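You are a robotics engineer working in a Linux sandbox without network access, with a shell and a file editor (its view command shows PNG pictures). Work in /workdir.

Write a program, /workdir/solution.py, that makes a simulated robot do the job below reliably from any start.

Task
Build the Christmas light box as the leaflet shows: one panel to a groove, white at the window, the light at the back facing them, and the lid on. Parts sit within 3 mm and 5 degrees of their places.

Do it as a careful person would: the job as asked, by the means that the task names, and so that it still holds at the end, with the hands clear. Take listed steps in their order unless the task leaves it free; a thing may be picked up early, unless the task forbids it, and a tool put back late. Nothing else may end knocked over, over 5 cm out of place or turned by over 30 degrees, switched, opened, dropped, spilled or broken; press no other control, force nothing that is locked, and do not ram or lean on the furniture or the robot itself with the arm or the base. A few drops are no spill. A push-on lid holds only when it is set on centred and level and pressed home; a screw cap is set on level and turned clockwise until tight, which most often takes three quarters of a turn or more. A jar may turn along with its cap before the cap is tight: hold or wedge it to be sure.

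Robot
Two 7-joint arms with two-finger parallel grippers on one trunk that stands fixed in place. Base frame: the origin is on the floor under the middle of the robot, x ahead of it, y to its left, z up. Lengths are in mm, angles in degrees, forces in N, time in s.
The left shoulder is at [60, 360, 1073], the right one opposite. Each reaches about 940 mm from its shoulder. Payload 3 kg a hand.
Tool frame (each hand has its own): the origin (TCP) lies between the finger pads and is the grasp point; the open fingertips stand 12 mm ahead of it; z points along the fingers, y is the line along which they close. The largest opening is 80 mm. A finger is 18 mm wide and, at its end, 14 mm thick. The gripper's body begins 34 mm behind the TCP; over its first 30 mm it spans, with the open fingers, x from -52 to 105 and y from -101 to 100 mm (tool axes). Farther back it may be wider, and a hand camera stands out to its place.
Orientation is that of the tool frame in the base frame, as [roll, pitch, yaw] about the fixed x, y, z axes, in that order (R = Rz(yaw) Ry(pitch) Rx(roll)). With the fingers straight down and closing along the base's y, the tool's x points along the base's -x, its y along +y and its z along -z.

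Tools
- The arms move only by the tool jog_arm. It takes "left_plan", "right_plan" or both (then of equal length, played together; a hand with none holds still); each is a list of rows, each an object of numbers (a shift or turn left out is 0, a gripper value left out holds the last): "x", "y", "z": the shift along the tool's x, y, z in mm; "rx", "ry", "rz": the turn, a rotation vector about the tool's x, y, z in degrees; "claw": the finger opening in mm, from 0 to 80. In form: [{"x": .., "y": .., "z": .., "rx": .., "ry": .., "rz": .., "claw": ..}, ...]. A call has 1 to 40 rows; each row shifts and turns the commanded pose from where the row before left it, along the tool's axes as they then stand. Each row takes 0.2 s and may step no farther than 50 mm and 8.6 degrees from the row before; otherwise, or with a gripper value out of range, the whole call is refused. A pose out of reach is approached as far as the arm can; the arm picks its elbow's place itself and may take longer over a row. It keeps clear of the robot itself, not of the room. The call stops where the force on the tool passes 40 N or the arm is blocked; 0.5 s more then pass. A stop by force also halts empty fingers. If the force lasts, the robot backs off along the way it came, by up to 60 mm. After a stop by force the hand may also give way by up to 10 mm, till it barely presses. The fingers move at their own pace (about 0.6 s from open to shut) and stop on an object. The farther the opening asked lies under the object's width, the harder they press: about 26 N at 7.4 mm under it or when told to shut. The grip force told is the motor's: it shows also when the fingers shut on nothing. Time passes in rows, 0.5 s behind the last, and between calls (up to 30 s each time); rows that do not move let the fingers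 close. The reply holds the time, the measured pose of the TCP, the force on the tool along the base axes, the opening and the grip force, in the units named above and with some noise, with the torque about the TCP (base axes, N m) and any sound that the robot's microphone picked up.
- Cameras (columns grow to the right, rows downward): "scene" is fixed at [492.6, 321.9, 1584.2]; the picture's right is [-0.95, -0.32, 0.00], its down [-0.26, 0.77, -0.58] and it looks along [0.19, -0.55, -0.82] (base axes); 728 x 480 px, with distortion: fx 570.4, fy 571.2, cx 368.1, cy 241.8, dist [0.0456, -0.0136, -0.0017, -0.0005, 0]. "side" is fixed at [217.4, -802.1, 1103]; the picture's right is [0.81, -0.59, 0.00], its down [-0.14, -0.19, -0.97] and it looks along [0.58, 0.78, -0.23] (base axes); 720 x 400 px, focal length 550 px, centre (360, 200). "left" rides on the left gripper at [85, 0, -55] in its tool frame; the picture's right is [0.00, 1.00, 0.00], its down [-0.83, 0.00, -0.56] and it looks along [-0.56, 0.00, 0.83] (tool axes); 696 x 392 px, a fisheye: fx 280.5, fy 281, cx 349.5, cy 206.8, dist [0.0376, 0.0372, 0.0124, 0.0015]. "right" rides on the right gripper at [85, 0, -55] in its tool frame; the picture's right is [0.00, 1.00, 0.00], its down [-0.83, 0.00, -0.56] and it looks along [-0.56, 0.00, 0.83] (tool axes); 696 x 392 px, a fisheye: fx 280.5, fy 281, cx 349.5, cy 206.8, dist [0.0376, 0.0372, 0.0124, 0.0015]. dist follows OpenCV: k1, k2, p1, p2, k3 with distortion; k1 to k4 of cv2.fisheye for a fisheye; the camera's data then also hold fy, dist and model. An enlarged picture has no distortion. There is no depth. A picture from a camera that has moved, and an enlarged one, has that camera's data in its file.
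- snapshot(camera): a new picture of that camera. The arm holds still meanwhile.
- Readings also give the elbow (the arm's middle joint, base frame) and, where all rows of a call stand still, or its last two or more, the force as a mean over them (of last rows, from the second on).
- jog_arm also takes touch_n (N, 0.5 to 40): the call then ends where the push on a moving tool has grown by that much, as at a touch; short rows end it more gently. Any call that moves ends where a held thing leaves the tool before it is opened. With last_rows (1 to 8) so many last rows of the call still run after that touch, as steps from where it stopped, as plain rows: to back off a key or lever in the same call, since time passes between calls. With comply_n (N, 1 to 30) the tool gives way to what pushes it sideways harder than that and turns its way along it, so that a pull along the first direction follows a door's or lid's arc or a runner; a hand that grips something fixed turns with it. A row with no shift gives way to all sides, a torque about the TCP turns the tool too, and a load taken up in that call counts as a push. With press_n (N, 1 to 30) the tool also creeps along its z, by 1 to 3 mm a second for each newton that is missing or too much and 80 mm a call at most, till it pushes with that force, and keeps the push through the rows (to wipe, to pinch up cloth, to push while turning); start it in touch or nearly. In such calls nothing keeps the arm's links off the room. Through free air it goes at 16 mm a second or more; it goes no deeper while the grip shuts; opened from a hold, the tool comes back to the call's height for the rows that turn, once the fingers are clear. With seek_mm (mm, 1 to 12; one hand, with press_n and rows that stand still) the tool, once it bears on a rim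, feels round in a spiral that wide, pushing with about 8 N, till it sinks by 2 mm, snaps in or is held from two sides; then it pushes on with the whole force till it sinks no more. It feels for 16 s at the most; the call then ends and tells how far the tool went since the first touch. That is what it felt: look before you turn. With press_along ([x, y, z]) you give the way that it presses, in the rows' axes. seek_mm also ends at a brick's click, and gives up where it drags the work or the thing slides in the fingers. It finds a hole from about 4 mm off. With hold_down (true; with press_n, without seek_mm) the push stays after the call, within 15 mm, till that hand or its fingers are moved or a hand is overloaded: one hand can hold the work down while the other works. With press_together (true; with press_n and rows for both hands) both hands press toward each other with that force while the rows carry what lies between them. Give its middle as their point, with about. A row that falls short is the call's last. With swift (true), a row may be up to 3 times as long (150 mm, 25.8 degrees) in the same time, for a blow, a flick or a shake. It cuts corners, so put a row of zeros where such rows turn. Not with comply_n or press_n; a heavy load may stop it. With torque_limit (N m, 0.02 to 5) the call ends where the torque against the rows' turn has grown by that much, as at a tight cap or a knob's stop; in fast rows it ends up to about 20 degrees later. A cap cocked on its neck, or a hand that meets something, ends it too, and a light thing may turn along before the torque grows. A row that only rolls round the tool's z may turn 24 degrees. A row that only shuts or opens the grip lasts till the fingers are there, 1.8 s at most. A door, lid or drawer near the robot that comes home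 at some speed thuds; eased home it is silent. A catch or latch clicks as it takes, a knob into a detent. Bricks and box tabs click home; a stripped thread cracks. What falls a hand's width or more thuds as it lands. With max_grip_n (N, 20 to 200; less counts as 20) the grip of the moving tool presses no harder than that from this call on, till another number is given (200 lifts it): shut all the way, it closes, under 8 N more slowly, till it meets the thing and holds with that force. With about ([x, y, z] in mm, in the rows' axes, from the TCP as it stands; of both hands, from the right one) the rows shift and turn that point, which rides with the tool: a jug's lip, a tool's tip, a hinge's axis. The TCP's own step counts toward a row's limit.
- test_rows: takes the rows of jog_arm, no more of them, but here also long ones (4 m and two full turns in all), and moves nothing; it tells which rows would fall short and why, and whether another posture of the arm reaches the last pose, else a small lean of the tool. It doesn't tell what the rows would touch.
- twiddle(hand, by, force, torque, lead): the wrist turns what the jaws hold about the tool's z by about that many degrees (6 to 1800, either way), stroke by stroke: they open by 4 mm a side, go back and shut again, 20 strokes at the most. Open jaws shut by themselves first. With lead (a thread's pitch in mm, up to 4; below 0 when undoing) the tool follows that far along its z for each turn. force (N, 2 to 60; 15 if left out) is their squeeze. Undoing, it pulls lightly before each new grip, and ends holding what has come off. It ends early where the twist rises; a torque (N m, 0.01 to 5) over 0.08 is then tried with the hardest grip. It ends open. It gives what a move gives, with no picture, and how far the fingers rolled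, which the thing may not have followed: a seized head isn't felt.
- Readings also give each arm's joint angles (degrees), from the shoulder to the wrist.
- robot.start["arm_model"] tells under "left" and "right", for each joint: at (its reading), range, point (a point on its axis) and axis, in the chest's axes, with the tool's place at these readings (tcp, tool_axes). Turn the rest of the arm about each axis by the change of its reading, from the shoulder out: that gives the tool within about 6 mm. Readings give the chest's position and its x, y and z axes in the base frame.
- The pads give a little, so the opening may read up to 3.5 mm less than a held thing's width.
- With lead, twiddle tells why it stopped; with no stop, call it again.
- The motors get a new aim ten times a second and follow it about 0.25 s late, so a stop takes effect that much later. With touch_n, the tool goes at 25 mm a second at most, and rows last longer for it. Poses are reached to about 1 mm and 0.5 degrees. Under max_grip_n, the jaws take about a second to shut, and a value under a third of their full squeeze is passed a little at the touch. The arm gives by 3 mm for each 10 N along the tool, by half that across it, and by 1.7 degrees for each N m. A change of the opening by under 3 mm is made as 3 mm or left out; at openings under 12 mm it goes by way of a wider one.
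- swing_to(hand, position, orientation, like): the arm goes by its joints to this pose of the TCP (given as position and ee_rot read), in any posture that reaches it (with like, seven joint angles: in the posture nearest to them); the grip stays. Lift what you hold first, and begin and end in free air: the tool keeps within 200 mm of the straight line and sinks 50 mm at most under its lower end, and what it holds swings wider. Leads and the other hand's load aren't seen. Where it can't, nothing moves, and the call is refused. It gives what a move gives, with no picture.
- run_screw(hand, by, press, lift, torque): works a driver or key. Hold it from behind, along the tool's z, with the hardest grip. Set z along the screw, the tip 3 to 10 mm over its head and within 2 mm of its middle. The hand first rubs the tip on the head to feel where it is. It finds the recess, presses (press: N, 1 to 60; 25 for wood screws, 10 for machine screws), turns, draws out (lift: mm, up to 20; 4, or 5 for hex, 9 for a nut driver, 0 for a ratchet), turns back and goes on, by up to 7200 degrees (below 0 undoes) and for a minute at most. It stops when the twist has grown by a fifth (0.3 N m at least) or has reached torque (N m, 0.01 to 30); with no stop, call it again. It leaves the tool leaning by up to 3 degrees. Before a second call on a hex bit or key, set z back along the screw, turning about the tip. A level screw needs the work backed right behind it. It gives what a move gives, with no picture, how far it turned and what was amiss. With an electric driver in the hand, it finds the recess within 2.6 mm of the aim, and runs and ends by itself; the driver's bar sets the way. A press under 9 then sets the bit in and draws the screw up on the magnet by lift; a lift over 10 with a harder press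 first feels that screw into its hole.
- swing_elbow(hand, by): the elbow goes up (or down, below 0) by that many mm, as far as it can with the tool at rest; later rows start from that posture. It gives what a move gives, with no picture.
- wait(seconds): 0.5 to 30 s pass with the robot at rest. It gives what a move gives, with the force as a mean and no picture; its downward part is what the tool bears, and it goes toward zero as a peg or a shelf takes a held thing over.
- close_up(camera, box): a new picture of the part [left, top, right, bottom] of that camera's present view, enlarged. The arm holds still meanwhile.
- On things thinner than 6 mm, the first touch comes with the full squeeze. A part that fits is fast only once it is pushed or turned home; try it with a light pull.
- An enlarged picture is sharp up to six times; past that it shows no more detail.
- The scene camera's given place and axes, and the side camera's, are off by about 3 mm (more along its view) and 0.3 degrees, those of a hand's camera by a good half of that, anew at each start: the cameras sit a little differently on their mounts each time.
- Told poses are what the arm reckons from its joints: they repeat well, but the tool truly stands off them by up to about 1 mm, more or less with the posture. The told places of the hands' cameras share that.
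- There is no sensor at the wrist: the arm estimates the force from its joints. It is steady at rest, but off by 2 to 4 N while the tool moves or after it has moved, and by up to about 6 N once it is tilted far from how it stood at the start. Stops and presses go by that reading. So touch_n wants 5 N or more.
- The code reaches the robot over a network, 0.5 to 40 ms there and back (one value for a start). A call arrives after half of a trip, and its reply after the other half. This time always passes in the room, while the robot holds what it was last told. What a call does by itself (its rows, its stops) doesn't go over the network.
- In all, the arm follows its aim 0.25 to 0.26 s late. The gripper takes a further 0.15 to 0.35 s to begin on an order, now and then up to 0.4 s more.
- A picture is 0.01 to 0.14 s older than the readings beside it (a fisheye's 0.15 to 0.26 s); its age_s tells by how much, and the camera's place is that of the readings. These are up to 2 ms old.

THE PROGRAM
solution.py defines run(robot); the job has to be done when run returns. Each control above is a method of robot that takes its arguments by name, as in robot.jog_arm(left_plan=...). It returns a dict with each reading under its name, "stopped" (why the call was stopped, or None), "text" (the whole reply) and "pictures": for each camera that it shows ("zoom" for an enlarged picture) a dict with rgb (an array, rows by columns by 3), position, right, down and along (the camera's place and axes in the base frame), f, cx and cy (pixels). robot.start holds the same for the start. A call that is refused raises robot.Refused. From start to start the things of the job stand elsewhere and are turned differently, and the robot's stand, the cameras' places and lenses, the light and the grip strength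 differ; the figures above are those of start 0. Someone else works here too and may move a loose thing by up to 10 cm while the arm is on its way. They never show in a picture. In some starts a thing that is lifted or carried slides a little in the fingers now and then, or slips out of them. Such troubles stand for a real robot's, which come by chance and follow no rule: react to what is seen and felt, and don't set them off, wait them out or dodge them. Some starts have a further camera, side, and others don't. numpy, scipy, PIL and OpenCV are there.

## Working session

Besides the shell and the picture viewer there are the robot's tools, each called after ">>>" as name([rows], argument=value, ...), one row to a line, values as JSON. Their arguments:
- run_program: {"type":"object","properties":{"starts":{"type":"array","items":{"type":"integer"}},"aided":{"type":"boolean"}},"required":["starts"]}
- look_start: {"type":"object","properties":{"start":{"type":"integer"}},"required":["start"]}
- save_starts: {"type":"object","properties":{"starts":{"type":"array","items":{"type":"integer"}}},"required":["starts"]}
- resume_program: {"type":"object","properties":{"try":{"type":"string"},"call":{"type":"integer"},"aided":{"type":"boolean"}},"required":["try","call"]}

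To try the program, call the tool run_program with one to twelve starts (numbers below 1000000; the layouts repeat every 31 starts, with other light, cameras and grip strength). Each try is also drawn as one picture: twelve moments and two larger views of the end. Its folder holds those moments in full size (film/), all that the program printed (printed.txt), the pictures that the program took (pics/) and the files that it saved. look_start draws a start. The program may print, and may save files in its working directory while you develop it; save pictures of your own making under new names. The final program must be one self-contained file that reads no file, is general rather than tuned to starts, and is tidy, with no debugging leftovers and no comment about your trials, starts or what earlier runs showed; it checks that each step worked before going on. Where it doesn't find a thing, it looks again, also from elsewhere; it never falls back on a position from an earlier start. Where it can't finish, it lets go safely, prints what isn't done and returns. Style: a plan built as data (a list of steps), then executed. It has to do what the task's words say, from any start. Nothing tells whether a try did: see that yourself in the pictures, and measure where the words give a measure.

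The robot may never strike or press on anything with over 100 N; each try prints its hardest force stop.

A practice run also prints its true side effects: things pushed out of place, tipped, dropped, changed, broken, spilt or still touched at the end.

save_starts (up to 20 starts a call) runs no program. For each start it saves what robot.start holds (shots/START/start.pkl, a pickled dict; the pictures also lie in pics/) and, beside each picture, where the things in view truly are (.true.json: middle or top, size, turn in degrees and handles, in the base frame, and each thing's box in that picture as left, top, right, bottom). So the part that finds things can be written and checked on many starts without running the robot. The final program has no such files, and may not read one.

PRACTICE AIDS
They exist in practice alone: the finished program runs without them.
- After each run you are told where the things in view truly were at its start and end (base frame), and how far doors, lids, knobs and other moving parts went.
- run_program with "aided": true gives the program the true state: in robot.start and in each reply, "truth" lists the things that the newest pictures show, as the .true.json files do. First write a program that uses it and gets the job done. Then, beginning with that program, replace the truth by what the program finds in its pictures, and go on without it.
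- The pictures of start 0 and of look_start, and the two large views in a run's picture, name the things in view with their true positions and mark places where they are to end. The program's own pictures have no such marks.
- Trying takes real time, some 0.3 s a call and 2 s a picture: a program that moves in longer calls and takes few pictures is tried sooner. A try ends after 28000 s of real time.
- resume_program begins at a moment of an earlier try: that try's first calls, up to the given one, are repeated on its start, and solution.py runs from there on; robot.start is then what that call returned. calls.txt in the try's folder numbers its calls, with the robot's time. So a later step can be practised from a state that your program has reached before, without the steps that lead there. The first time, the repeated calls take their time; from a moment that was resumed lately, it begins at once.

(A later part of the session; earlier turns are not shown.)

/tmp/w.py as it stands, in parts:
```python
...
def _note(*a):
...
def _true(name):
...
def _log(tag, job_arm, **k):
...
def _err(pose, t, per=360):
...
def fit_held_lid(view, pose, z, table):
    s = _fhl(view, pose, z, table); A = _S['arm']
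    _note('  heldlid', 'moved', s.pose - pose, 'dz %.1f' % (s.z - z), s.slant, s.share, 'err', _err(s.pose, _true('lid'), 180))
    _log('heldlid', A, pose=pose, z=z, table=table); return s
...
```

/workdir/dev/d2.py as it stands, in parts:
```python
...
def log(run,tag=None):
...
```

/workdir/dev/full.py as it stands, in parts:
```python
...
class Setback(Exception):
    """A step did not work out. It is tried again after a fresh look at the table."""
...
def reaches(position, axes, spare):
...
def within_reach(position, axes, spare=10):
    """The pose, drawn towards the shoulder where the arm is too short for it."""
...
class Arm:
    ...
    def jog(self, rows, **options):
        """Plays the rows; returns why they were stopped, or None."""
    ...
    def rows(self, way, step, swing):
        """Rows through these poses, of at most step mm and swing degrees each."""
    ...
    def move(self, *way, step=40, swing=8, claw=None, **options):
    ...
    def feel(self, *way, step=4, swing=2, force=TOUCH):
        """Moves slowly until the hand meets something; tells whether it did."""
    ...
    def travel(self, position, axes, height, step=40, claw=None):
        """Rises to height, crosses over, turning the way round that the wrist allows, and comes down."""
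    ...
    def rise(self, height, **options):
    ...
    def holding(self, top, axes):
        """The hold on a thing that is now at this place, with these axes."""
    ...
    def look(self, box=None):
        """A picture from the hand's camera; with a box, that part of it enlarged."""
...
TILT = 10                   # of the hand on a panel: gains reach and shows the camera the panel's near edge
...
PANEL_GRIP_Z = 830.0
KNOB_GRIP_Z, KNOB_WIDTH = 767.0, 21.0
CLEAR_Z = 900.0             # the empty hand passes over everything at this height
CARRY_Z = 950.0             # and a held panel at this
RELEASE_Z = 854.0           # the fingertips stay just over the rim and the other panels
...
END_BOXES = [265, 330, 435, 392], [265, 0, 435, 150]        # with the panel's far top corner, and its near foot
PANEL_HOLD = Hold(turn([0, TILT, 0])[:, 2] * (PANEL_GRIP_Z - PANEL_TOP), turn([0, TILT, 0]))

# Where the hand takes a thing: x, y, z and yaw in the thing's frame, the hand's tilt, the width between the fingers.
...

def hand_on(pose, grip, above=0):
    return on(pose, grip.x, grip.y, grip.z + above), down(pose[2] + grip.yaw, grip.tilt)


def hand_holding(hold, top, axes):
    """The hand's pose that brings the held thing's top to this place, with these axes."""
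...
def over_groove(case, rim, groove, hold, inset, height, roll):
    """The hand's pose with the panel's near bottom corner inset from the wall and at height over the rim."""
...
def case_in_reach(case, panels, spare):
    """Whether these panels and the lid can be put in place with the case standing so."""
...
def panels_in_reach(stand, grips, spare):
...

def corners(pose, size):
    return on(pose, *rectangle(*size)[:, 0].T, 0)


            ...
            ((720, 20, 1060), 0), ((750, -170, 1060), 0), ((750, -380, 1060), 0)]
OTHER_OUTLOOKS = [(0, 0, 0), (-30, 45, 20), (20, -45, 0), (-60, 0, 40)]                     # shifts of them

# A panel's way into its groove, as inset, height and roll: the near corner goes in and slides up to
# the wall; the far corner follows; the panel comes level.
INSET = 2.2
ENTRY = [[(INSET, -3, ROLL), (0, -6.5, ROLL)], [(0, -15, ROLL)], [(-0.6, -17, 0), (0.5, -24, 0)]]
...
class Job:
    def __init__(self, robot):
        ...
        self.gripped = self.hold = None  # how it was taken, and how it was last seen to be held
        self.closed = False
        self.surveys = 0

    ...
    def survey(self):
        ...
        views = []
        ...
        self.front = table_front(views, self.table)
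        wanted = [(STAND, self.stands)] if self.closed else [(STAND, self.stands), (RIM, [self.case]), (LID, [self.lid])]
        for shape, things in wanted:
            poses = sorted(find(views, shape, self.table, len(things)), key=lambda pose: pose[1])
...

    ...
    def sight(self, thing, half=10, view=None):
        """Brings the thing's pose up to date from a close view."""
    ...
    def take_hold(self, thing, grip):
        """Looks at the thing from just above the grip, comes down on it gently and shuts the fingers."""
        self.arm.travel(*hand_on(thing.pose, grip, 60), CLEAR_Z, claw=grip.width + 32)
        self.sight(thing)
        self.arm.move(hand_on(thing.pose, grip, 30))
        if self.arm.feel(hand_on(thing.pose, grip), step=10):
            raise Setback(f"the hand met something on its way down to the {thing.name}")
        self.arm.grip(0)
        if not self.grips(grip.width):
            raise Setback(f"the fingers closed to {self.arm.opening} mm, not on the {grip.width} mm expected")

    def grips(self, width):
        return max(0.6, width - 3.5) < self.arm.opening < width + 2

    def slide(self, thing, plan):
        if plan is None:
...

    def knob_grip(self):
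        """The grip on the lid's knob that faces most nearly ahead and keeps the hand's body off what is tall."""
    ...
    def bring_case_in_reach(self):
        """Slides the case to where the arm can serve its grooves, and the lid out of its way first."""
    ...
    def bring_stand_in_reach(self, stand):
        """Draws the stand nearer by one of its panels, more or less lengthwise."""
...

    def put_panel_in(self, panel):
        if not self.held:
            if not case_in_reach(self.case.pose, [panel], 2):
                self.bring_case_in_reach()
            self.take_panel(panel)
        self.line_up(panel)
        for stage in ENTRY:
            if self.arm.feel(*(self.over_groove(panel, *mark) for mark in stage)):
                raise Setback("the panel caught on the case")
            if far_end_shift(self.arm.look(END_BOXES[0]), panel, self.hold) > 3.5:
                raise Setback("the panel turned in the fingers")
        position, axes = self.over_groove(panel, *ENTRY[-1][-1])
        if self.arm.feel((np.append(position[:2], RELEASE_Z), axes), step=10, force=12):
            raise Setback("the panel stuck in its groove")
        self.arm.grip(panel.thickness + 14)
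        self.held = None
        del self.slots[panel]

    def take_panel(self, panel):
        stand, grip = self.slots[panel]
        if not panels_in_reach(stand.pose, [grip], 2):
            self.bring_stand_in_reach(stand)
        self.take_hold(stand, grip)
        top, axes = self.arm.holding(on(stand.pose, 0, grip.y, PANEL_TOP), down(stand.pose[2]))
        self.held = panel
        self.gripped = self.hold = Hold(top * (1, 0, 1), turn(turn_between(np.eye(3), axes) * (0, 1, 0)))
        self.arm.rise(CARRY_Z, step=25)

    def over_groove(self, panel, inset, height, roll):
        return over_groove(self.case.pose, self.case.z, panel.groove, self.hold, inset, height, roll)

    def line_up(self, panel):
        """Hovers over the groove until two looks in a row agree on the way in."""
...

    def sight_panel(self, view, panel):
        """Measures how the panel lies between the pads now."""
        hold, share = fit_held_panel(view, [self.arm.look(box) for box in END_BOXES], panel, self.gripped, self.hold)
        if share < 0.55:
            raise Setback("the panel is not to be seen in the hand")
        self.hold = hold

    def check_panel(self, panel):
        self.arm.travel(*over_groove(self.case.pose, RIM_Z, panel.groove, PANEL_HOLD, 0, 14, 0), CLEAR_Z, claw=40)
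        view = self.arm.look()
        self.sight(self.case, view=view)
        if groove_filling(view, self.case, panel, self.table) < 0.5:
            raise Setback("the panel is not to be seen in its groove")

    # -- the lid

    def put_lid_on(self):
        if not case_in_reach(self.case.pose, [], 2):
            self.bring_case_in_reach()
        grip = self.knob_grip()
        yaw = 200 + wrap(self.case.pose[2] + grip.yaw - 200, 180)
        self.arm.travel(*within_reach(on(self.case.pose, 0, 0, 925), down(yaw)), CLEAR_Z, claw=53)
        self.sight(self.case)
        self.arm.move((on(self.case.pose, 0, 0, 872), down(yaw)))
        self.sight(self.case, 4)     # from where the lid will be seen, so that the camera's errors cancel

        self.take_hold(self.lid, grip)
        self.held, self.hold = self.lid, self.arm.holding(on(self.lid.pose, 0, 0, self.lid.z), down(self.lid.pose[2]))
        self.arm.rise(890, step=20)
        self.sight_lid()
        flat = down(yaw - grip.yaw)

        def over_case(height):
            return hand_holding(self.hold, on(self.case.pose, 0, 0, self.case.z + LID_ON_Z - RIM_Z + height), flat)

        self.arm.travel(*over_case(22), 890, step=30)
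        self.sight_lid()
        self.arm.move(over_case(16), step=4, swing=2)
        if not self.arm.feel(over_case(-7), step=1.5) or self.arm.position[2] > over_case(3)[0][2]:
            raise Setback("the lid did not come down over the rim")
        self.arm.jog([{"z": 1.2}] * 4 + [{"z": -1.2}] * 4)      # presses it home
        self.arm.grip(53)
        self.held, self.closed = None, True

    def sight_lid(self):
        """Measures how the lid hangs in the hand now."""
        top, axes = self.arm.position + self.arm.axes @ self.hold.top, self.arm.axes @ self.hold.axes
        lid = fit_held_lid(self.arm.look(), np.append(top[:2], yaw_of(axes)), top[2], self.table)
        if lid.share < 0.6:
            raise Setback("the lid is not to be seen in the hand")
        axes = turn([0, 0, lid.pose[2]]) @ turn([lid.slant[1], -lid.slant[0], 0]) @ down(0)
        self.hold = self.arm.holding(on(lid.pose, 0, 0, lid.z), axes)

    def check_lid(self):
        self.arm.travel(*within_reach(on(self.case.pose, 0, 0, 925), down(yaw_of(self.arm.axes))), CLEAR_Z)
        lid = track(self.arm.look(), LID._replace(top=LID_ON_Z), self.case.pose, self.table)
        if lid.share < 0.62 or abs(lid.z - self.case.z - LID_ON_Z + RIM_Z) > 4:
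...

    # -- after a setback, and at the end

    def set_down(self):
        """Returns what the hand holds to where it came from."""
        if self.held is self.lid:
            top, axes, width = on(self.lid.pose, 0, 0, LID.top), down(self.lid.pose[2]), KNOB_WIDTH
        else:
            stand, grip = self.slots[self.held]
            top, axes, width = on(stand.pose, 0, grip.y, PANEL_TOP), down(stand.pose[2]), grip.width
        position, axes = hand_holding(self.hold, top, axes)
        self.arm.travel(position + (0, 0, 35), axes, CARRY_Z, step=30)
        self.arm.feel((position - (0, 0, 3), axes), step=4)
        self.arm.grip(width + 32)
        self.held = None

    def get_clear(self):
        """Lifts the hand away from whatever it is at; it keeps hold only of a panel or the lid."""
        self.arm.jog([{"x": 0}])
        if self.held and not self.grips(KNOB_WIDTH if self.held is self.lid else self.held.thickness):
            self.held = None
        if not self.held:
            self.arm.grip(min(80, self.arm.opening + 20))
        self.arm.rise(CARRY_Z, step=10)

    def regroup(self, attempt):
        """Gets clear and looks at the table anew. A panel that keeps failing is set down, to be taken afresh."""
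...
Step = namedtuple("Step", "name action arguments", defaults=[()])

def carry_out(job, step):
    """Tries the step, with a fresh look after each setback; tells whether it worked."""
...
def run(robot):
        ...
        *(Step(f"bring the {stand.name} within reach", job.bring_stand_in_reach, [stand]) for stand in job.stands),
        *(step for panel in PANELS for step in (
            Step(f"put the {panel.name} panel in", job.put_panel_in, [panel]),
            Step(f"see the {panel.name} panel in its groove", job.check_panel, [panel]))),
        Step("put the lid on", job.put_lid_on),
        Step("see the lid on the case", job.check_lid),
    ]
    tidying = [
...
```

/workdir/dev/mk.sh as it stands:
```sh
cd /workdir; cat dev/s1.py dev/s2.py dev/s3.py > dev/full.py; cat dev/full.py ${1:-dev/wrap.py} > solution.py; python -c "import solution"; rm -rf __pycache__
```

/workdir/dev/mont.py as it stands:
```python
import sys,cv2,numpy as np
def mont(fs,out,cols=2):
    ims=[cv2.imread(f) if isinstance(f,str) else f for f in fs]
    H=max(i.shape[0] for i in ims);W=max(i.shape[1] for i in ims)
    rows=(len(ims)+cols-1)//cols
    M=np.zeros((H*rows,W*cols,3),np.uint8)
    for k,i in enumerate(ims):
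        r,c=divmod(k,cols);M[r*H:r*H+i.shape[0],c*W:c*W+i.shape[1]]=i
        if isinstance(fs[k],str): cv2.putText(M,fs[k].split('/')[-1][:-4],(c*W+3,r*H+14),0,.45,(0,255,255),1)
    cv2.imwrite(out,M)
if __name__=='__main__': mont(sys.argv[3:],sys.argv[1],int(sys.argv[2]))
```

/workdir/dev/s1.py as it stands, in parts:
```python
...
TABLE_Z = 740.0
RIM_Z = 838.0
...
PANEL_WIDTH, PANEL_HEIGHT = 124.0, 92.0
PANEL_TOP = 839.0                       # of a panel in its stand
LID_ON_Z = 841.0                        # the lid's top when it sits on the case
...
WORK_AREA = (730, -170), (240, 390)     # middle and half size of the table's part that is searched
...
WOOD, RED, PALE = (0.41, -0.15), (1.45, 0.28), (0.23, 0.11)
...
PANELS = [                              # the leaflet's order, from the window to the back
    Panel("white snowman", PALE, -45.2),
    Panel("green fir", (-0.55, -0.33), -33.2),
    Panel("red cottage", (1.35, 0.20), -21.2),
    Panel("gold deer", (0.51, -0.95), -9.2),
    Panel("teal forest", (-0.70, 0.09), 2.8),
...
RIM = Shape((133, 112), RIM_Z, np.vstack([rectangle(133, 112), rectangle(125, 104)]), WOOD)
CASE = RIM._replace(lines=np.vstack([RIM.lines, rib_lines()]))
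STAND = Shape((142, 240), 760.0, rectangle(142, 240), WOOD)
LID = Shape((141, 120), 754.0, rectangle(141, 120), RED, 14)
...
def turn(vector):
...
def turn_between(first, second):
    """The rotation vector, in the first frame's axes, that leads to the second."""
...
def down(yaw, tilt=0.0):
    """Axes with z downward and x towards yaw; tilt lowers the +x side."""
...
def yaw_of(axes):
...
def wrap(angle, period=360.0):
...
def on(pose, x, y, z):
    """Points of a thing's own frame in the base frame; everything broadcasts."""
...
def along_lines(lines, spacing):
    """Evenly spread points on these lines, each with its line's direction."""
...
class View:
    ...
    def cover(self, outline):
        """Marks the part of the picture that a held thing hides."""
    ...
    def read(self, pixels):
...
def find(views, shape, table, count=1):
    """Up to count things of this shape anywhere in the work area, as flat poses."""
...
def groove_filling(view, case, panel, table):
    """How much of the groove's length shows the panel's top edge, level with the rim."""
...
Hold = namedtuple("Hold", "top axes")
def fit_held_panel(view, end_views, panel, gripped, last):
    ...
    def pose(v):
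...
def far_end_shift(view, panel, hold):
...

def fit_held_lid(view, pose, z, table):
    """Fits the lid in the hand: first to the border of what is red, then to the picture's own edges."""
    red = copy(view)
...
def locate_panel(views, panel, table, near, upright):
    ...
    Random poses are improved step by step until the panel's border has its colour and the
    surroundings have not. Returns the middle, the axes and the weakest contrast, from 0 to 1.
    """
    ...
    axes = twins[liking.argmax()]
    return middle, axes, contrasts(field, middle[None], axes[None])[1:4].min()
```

```bash
cd /workdir/dev; cp s1.py s1.bak; cp s2.py s2.bak; cp s3.py s3.bak
python - <<'E'
import re
s=open('s2.py').read()
s=s.replace('''def corners(pose, size):''','''def hand_points(opening):
    """Points all over the fingers and the front of the gripper's body, in the hand's frame."""
    fingers = [(x, side * y, z) for x, side, z in product((-9, 0, 9), (-1, 1), range(-32, 13, 4))
               for y in opening / 2 + np.linspace(0, 14 + max(0, -z), 9)]
    return np.array(fingers + list(product(range(-52, 106, 6), range(-101, 102, 6), (-34, -49, -64))))


def plan_retrieval(panel, top, axes, blocks):
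    """A hold and an opening with which the hand can take a loose panel by its top edge; or None.

    The hand keeps off the blocks, each a flat pose, a size and the height of its top.
    """
    for tilt, room in product((TILT, 0, -TILT, 2 * TILT), (26, 12)):
        hold = panel_hold(tilt)
        position, hand = hand_holding(hold, top, axes)
        points = position + hand_points(panel.thickness + room) @ hand.T
        hits = [(np.abs((points - (*pose[:2], 0)) @ down(pose[2]))[:, :2] < np.add(size, 4) / 2).all(1)
                & (points[:, 2] < height + 2) for pose, size, height in blocks]
        if hand[2, 2] < -0.5 and reaches(position, hand, 4) and not np.any(hits):
            return hold, panel.thickness + room
    return None


def corners(pose, size):''')
s=s.replace('''PANEL_HOLD = Hold(turn([0, TILT, 0])[:, 2] * (PANEL_GRIP_Z - PANEL_TOP), turn([0, TILT, 0]))
''','')
s=s.replace('''def hand_on(pose, grip, above=0):''','''def panel_hold(tilt=TILT):
    axes = turn([0, tilt, 0])
    return Hold(axes[:, 2] * (PANEL_GRIP_Z - PANEL_TOP), axes)


def hand_on(pose, grip, above=0):''')
s=s.replace('PANEL_HOLD','panel_hold()')
open('s2.py','w').write(s)

s=open('s3.py').read()
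s=s.replace('PANEL_HOLD','panel_hold()')
s=s.replace('''# shifts of them
''','''# shifts of them
SEARCH_OUTLOOKS = [((-110, 0), 180, -22), ((-40, -130), 180, 0), ((40, 0), 180, 20),         # round a lost panel:
                   ((-40, 130), 180, 0), ((0, 0), 270, 0)]                                  # shift, yaw and tilt
SEARCH_Z = 1005.0
''')
s=s.replace('''        self.closed = False
''','''        self.astray = None              # the top and axes, as last known, of a panel that may have left its slot
        self.aside = 0.0                # how far to the side the hand's camera shows what is midway between the pads
        self.closed = False
''')
a=s.index('    def put_panel_in(self, panel):'); b=s.index('    def over_groove(self, panel')
s=s[:a]+'''    def put_panel_in(self, panel):
        if self.astray and not self.held:
            self.retrieve(panel)
        if not self.held and not (self.astray and self.in_groove(panel)):
            self.take_panel(panel)
        if self.held:
            self.line_up(panel)
            self.lower(panel)
            if not self.in_groove(panel):
                raise Setback("the panel is not to be seen in its groove")
        del self.slots[panel]
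        self.astray = None

    def take_panel(self, panel):
        stand, grip = self.slots[panel]
        if not case_in_reach(self.case.pose, [panel], 2):
            self.bring_case_in_reach()
        if not panels_in_reach(stand.pose, [grip], 2):
            self.bring_stand_in_reach(stand)
        self.astray = self.astray or self.place_in_stand(panel)
        self.take_hold(stand, grip._replace(y=grip.y + self.aside))
        top, axes = self.arm.holding(*self.place_in_stand(panel))
        self.held = panel
        self.gripped = self.hold = Hold(top * (1, 0, 1), turn(turn_between(np.eye(3), axes) * (0, 1, 0)))
        self.arm.rise(CARRY_Z, step=25)

    def place_in_stand(self, panel):
        stand, grip = self.slots[panel]
        return on(stand.pose, 0, grip.y, PANEL_TOP), down(stand.pose[2])

'''+s[b:]
a=s.index('    def sight_panel(self, view, panel):'); b=s.index('    # -- the lid')
s=s[:a]+'''    def sight_panel(self, view, panel):
        """Measures how the panel lies between the pads now."""
        hold, share = fit_held_panel(view, [self.arm.look(box) for box in END_BOXES], panel, self.gripped, self.hold)
        if share < 0.55:
            raise Setback("the panel is not to be seen in the hand")
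        self.hold, self.aside = hold, hold.top[1]

    def lower(self, panel):
        """Feels the panel into its groove and lets it go."""
        for stage in ENTRY:
            if self.arm.feel(*(self.over_groove(panel, *mark) for mark in stage)):
                raise Setback("the panel caught on the case")
            if far_end_shift(self.arm.look(END_BOXES[0]), panel, self.hold) > 3.5:
                raise Setback("the panel turned in the fingers")
        position, axes = self.over_groove(panel, *ENTRY[-1][-1])
        if self.arm.feel((np.append(position[:2], RELEASE_Z), axes), step=10, force=12):
            raise Setback("the panel stuck in its groove")
        self.release(panel.thickness + 14)

    def in_groove(self, panel):
        outlook = over_groove(self.case.pose, RIM_Z, panel.groove, panel_hold(), 0, 14, 0)
        self.arm.travel(*within_reach(*outlook, 2), CLEAR_Z, claw=40)
        view = self.arm.look()
        self.sight(self.case, view=view)
        return groove_filling(view, self.case, panel, self.table) >= 0.5

    # -- a panel that has slipped out of the hand

    def retrieve(self, panel):
        """Looks for the panel round where it was last, and takes it by its top edge if it stands loose."""
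        near, upright = self.astray
        views = []
        for shift, yaw, tilt in SEARCH_OUTLOOKS:
            self.arm.travel(*within_reach(np.append(near[:2] + shift, SEARCH_Z), down(yaw, tilt)), SEARCH_Z, claw=80)
            views.append(self.arm.look())
        if np.linalg.norm(np.subtract(panel.colour, RED)) < 0.3:
            for view, z in product(views, (TABLE_Z, LID.top)):
                view.cover(on(self.lid.pose, *along_lines(LID.lines, 20)[0].T, z))
        top, axes, contrast = locate_panel(views, panel, self.table, near, upright)
        plan = plan_retrieval(panel, top, axes, self.blocks(panel))
        if contrast < 0.15 or plan is None or np.linalg.norm(top - self.place_in_stand(panel)[0]) < 9:
            return
        hold, opening = plan
        position, hand = hand_holding(hold, top, axes)
        before = within_reach(position - 35 * axes[:, 2], hand, 1)
        self.arm.travel(*before, SEARCH_Z, claw=opening)
        if not self.arm.feel((position, hand), force=5):
            self.arm.grip(0)
        if not self.grips(panel.thickness):
            self.arm.move(before, step=10, claw=opening)
            self.arm.rise(SEARCH_Z)
            return
        self.held, self.gripped, self.hold = panel, hold, hold
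        self.arm.rise(CARRY_Z + 15, step=10)
        if not np.allclose(hold.axes, panel_hold().axes):
            self.set_down()

    def blocks(self, panel):
        """Everything on the table but this panel, each as a flat pose, a size and the height of its top."""
        def part(thing, x, y, size, height):
            return (*on(thing.pose, x, y, 0)[:2], thing.pose[2]), size, height

        grooves = [other.groove for other in PANELS if other not in self.slots]
        return [((*WORK_AREA[0], 0), (2000, 2000), TABLE_Z), part(self.lid, 0, 0, (KNOB_WIDTH, KNOB_WIDTH), KNOB_GRIP_Z + 12),
                *((*thing.footprint, thing.shape.top) for thing in (self.lid, *self.stands)),
                *(part(self.case, x, 0, (10, CASE.size[1]), RIM_Z) for x in (-61.5, 61.5)),
                *(part(self.case, 0, y, (CASE.size[0], 4), RIM_Z) for y in (-54, 54, *grooves)),
                *(part(stand, 0, grip.y, (PANEL_WIDTH, grip.width), PANEL_TOP)
                  for other, (stand, grip) in self.slots.items() if other != panel)]

'''+s[b:]
s=s.replace('''        self.arm.grip(53)
        self.held, self.closed = None, True
''','''        self.release(53)
        self.closed = True
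''')
s=s.replace('''        top, axes = self.arm.position + self.arm.axes @ self.hold.top, self.arm.axes @ self.hold.axes
        lid = fit''','''        top, axes = self.place_in_hand()
        lid = fit''')
s=s.replace('''    def slide(self, thing, plan):''','''    def place_in_hand(self):
        """The top and the axes of what the hand holds."""
        return self.arm.position + self.arm.axes @ self.hold.top, self.arm.axes @ self.hold.axes

    def release(self, opening):
        if self.held:
            self.held, self.astray = None, self.place_in_hand()
        self.arm.grip(opening)

    def slide(self, thing, plan):''')
a=s.index('    def set_down(self):'); b=s.index('    def regroup(')
s=s[:a]+'''    def set_down(self):
        """Returns what the hand holds to where it came from; with a panel it feels for the slot."""
        if self.held is self.lid:
            top, axes, width = on(self.lid.pose, 0, 0, LID.top), down(self.lid.pose[2]), KNOB_WIDTH
        else:
            (top, axes), width = self.place_in_stand(self.held), self.held.thickness
        position, hand = hand_holding(self.hold, top, axes)
        self.arm.travel(position + (0, 0, 25), hand, CARRY_Z, step=30)
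        for across in (0, 2.5, -2.5, 5, -5):
            self.arm.move((position + axes @ (0, across, -25), hand), step=10)
            self.arm.feel((position + axes @ (0, across, 3), hand), force=6)
            if self.arm.position[2] < position[2] + 7:
                break
        self.release(width + 32)

    def get_clear(self):
        """Lifts the hand away from whatever it is at; it keeps hold only of a panel or the lid."""
        self.arm.jog([{"x": 0}])
        if not (self.held and self.grips(KNOB_WIDTH if self.held is self.lid else self.held.thickness)):
            self.release(min(80, self.arm.opening + 20))
        self.arm.rise(CARRY_Z, step=10)

'''+s[b:]
s=s.replace('''        *(step for panel in PANELS for step in (
            Step(f"put the {panel.name} panel in", job.put_panel_in, [panel]),
            Step(f"see the {panel.name} panel in its groove", job.check_panel, [panel]))),
''','''        *(Step(f"put the {panel.name} panel in", job.put_panel_in, [panel]) for panel in PANELS),
''')
open('s3.py','w').write(s)

s=open('s1.py').read()
s=s.replace('''Returns the middle, the axes and the weakest contrast, from 0 to 1.''','''Returns its top, its axes and the weakest contrast, from 0 to 1.''')
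s=s.replace('''    return middle, axes, contrasts(field''','''    return middle - axes[:, 2] * PANEL_HEIGHT / 2, axes, contrasts(field''')
open('s1.py','w').write(s)

s=open('wrap.py').read()
s=s.replace('''def carry_out(job, step):''','''_lp, _pr = locate_panel, plan_retrieval
def locate_panel(views, panel, table, near, upright):
    top, q, c = _lp(views, panel, table, near, upright); t = _true(panel.name); m = top + 46 * q[:, 2]
    _note('  LOCATE', panel.name[:5], top, turn_between(down(yaw_of(q)), q), float(c), '' if t is None else 'err %s true %s tilt %s' % (np.round((m - t['centre']) @ q, 1), t['centre'], t['tilt']))
    _log('locate', _S['arm'], name=panel.name, table=table, near=near, upright=upright, top=top, q=q, c=float(c), lid=_S['job'].lid.pose); return top, q, c
def plan_retrieval(*a):
    p = _pr(*a); _note('  retrieval', None if p is None else (round(turn_between(np.eye(3), p[0].axes)[1]), p[1])); return p
_ji = Job.__init__
def _ji2(self, robot): _S['job'] = self; _ji(self, robot)
Job.__init__ = _ji2
def carry_out(job, step):''')
open('wrap.py','w').write(s)
E
cat > inject.py <<'E'

# ---- practice: emulate slips by opening the fingers in mid-carry
_I = dict(done=set(), rng=None, mode=None)
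_jog = Arm.jog
def _jog2(self, rows, **options):
    job = _S['job']
    if _I['rng'] is None: _I['rng'] = np.random.default_rng(int(abs(self.robot.start['left_position'][0] * 10 + self.robot.start['right_position'][1] * 70)))
    rng, held = _I['rng'], job.held
    if held and _I['mode'] and held.name not in _I['done']:
        _I['done'].add(held.name)
        n = len(rows) - 1
        k = n if rng.random() < (0.35 if held is job.lid else 0.55) else int(round(n * rng.uniform(0.7, 1)))
        if held is job.lid or rng.random() < _P:
            _jog(self, rows[:k] + [{'x': 0}], **options)
            w = KNOB_WIDTH if held is job.lid else held.thickness
            _jog(self, [{'claw': w + 10}] + [{'x': 0}] * 3); _note('INJECT', held.name, k, n, self.position)
            return 'injected slip'
    return _jog(self, rows, **options)
Arm.jog = _jog2
_tr = Arm.travel
def _tr2(self, position, axes, height, step=40, claw=None):
    _I['mode'] = step == 30
    try: return _tr(self, position, axes, height, step, claw)
    finally: _I['mode'] = None
Arm.travel = _tr2
_P = 0.6
E
cat wrap.py inject.py > /tmp/w.py; sh mk.sh /tmp/w.py; cd /workdir; python -m pyflakes dev/full.py 2>&1 | head; grep -n "" dev/full.py | awk -F: 'length($0)>132' | head
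```

```text
python3.13: No module named pyflakes
917:            self.slide(self.lid, plan_slide(self.lid, [self.knob_grip()], [self.case, *self.stands], [0], lid_clear, self.front))
```

```bash
cd /workdir/dev; cat > t23.py <<'E'
from d2 import *
for r in sorted(glob.glob('/workdir/runs/01[24]_*')):
    try: L=log(r.split('/')[-1])
    except Exception as x: print(r,x); continue
    T=[e for e in L if e['tag']=='track']
    ls=[e for e in T if e['name']=='lid' and e['z']>800]
    if not ls: continue
    e=ls[-1]; cz=[c for c in T if c['name']=='case' and c['call']<e['call']][-1]['z']
    table=next(h['table'] for h in L if h['tag']=='heldlid')
    s=fit_held_lid(view(e),e['pose'],850,table)
    print(r[-12:],'track %.1f %.2f'%(e['z']-cz-3,e['share']),'fit %.1f'%(s.z-cz-3),s.slant,'%.2f'%s.share,s.pose-e['pose'])
E
OMP_NUM_THREADS=1 python t23.py
```

```text
/012_start11 track -0.8 0.99 fit -0.8 [-0.1  0.3] 0.99 [ 0.5 -1.2  0.1]
/012_start12 track -1.1 0.90 fit -1.1 [0.1 0.2] 0.90 [-0.7  0.4 -0.2]
/012_start15 track 0.1 0.86 fit 0.2 [-0.5  0.2] 0.85 [-0.  -0.3  0.1]
/012_start17 track -0.6 0.86 fit -0.6 [-0.2 -0.1] 0.97 [0.9 0.4 0.2]
/012_start19 track -0.7 0.87 fit -1.2 [ 0.1 -0.3] 0.98 [ 1.  -0.6 -0.1]
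/012_start21 track -1.0 1.00 fit -1.0 [-0.1  0.2] 1.00 [ 0.2 -1.3  0.1]
/012_start31 track -0.1 0.98 fit -0.1 [-0.1 -0.1] 0.98 [ 1.1 -1.4 -0.1]
s/012_start6 track -0.5 0.98 fit -0.4 [-0.2  0.3] 0.98 [-0.1 -0.1 -0.2]
/014_start34 track -0.2 0.99 fit -0.2 [ 0.1 -0.2] 0.99 [ 1.2 -0.3  0.1]
/014_start35 track 1.1 0.98 fit 1.1 [ 0.5 -0.2] 0.99 [-0.4 -0.3 -0.3]
/014_start36 track -0.5 0.96 fit -0.5 [-0.1  0.5] 0.96 [-0.4 -1.   0.2]
/014_start40 track 0.4 0.98 fit 0.4 [ 0.1 -0. ] 0.98 [-0.  -0.2  0. ]
/014_start41 track -1.3 1.00 fit -1.3 [-0.1 -0.3] 1.00 [-0.2 -0.  -0. ]
/014_start44 track 0.4 0.85 fit -0.1 [ 0.4 -0.3] 0.98 [ 0.2  0.1 -0.1]
/014_start45 track -0.1 0.98 fit -0.1 [-0.2  0.5] 0.98 [ 0.6 -0.7 -0.1]
/014_start47 track -0.8 0.84 fit -1.0 [-0.1 -0.3] 0.84 [-0.7  0.2  0.1]
/014_start49 track -0.9 0.98 fit -0.9 [ 0.1 -0.3] 0.97 [-0.1  0.4  0.1]
/014_start51 track -0.2 1.00 fit -0.2 [ 0.2 -0.3] 1.00 [-0.6 -0.5 -0. ]
s/014_start8 track -0.9 1.00 fit -0.9 [ 0.1 -0. ] 1.00 [ 0.5  0.4 -0.1]
```

```bash
cd /workdir/dev; python - <<'E'
s=open('s3.py').read()
s=s.replace('''        self.closed = False
''','''        self.cover = None               # the lid's flat pose while it lies on the case
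''')
s=s.replace('''        self.astray = None              # the top and axes, as last known, of a panel that may have left its slot
''','''        self.astray = None              # the top and axes, as last known, of the part that is being moved
''')
s=s.replace('''        wanted = [(STAND, self.stands)] if self.closed else [(STAND, self.stands), (RIM, [self.case]), (LID, [self.lid])]
''','''        if self.astray and not self.slots:
            covers = (pose for rise in (0, 6, 11) for pose in find(views, LID._replace(top=LID_ON_Z + rise), self.table))
            self.cover = next(covers, None)
        wanted = [(STAND, self.stands)] + ([(RIM, [self.case]), (LID, [self.lid])] if self.cover is None else [])
''')
a=s.index('    def put_lid_on(self):'); b=s.index('    # -- after a setback')
s=s[:a]+'''    def put_lid_on(self):
        if self.cover is None:
            self.bring_lid()
        else:
            self.retake_lid()
        self.arm.jog([{"z": 1.2}] * 4 + [{"z": -1.2}] * 4)      # presses it home
        self.release(KNOB_WIDTH + 32)
        if not self.sits(self.sight_cover()):
            raise Setback("the lid does not sit on the case")

    def hand_over(self, pose, height):
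        """The hand's pose over the middle of the case, turned as it is when it holds the lid there."""
        return on(pose, 0, 0, height), down(200 + wrap(pose[2] + self.knob_grip().yaw - 200, 180))

    def bring_lid(self):
        """Takes the lid from the table and lowers it over the rim."""
        if not case_in_reach(self.case.pose, [], 2):
            self.bring_case_in_reach()
        self.arm.travel(*within_reach(*self.hand_over(self.case.pose, 925)), CLEAR_Z, claw=KNOB_WIDTH + 32)
        self.sight(self.case)
        self.arm.move((on(self.case.pose, 0, 0, 872), self.arm.axes))
        self.sight(self.case, 4)     # from where the lid will be seen, so that the camera's errors cancel
        grip = self.knob_grip()
        flat = down(self.case.pose[2] + 180 * round((yaw_of(self.arm.axes) - grip.yaw - self.case.pose[2]) / 180))

        def over_case(height):
            return hand_holding(self.hold, on(self.case.pose, 0, 0, self.case.z + LID_ON_Z - RIM_Z + height), flat)

        self.take_hold(self.lid, grip)
        self.held, self.hold = self.lid, self.arm.holding(on(self.lid.pose, 0, 0, self.lid.z), down(self.lid.pose[2]))
        self.arm.rise(890, step=20)
        self.sight_lid()
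        self.arm.travel(*over_case(22), 890, step=30)
        self.sight_lid()
        self.arm.move(over_case(16), step=4, swing=2)
        if not self.arm.feel(over_case(-7), step=1.5) or self.arm.position[2] > over_case(3)[0][2]:
            raise Setback("the lid did not come down over the rim")
        self.cover = self.case.pose

    def retake_lid(self):
        """Takes the lid where it lies on the case; if it lies askew, the setback has it put back on the table."""
        lid = self.sight_cover()
        knob = on(lid.pose, 0, 0, lid.z + KNOB_GRIP_Z - LID.top)
        self.arm.move((knob + (0, 0, 30), self.arm.axes))
        self.close_on("lid", (knob, self.arm.axes), KNOB_WIDTH)
        self.held, self.hold = self.lid, self.arm.holding(on(lid.pose, 0, 0, lid.z), down(lid.pose[2]))
        if not self.sits(lid):
            raise Setback("the lid lies askew on the case")

    def sight_lid(self):
        """Measures how the lid hangs in the hand now."""
        top, axes = self.place_in_hand()
        lid = fit_lid(self.arm.look(), np.append(top[:2], yaw_of(axes)), top[2], self.table)
        if lid.share < 0.6:
            raise Setback("the lid is not to be seen in the hand")
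        axes = turn([0, 0, lid.pose[2]]) @ turn([lid.slant[1], -lid.slant[0], 0]) @ down(0)
        self.hold = self.arm.holding(on(lid.pose, 0, 0, lid.z), axes)

    def sight_cover(self):
        """Measures the lid on the case, from above."""
        self.arm.travel(*within_reach(*self.hand_over(self.cover, 930)), CLEAR_Z, claw=KNOB_WIDTH + 32)
        pose = np.append(self.cover[:2], yaw_of(self.arm.axes) - self.knob_grip().yaw)
        lid = fit_lid(self.arm.look(), pose, LID_ON_Z + 9, self.table)
        if lid.share < 0.6:
            raise Setback("the lid is not to be seen on the case")
        return lid

    def sits(self, lid):
        return abs(lid.z - self.case.z - LID_ON_Z + RIM_Z) < 3.5 and np.abs(lid.slant).max() < 2

'''+s[b:]
s=s.replace('''        self.arm.move(hand_on(thing.pose, grip, 30))
        if self.arm.feel(hand_on(thing.pose, grip), step=10):
            raise Setback(f"the hand met something on its way down to the {thing.name}")
        self.arm.grip(0)
        if not self.grips(grip.width):
            raise Setback(f"the fingers closed to {self.arm.opening} mm, not on the {grip.width} mm expected")
''','''        self.arm.move(hand_on(thing.pose, grip, 30))
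        self.close_on(thing.name, hand_on(thing.pose, grip), grip.width)

    def close_on(self, name, pose, width):
        if self.arm.feel(pose, step=10):
            raise Setback(f"the hand met something on its way down to the {name}")
        self.arm.grip(0)
        if not self.grips(width):
            raise Setback(f"the fingers closed to {self.arm.opening} mm, not on the {width} mm expected")
''')
s=s.replace('''        """Looks at the thing from just above the grip, comes down on it gently and shuts the fingers."""''','''        """Looks at the thing from just above the grip, comes down on it gently and shuts the fingers."""''')
s=s.replace('''        Step("see the lid on the case", job.check_lid),
''','')
open('s3.py','w').write(s)
s=open('s1.py').read()
s=s.replace('def fit_held_lid(','def fit_lid(').replace('"""Fits the lid in the hand: first to','"""Fits the lid, which may be off level: first to')
open('s1.py','w').write(s)
s=open('wrap.py').read()
s=s.replace('fit_held_lid','fit_lid')
s=s.replace("_err(s.pose, _true('lid'), 180))","_err(s.pose, _true('lid'), 180), 'z %.1f' % s.z, '' if _true('lid') is None else (_true('lid')['centre'][2], _true('lid')['tilt']))")
open('wrap.py','w').write(s)
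E
cat wrap.py inject.py > /tmp/w.py; sh mk.sh /tmp/w.py; grep -n "closed" full.py
```

```text
871:            raise Setback(f"the fingers closed to {self.arm.opening} mm, not on the {width} mm expected")
```

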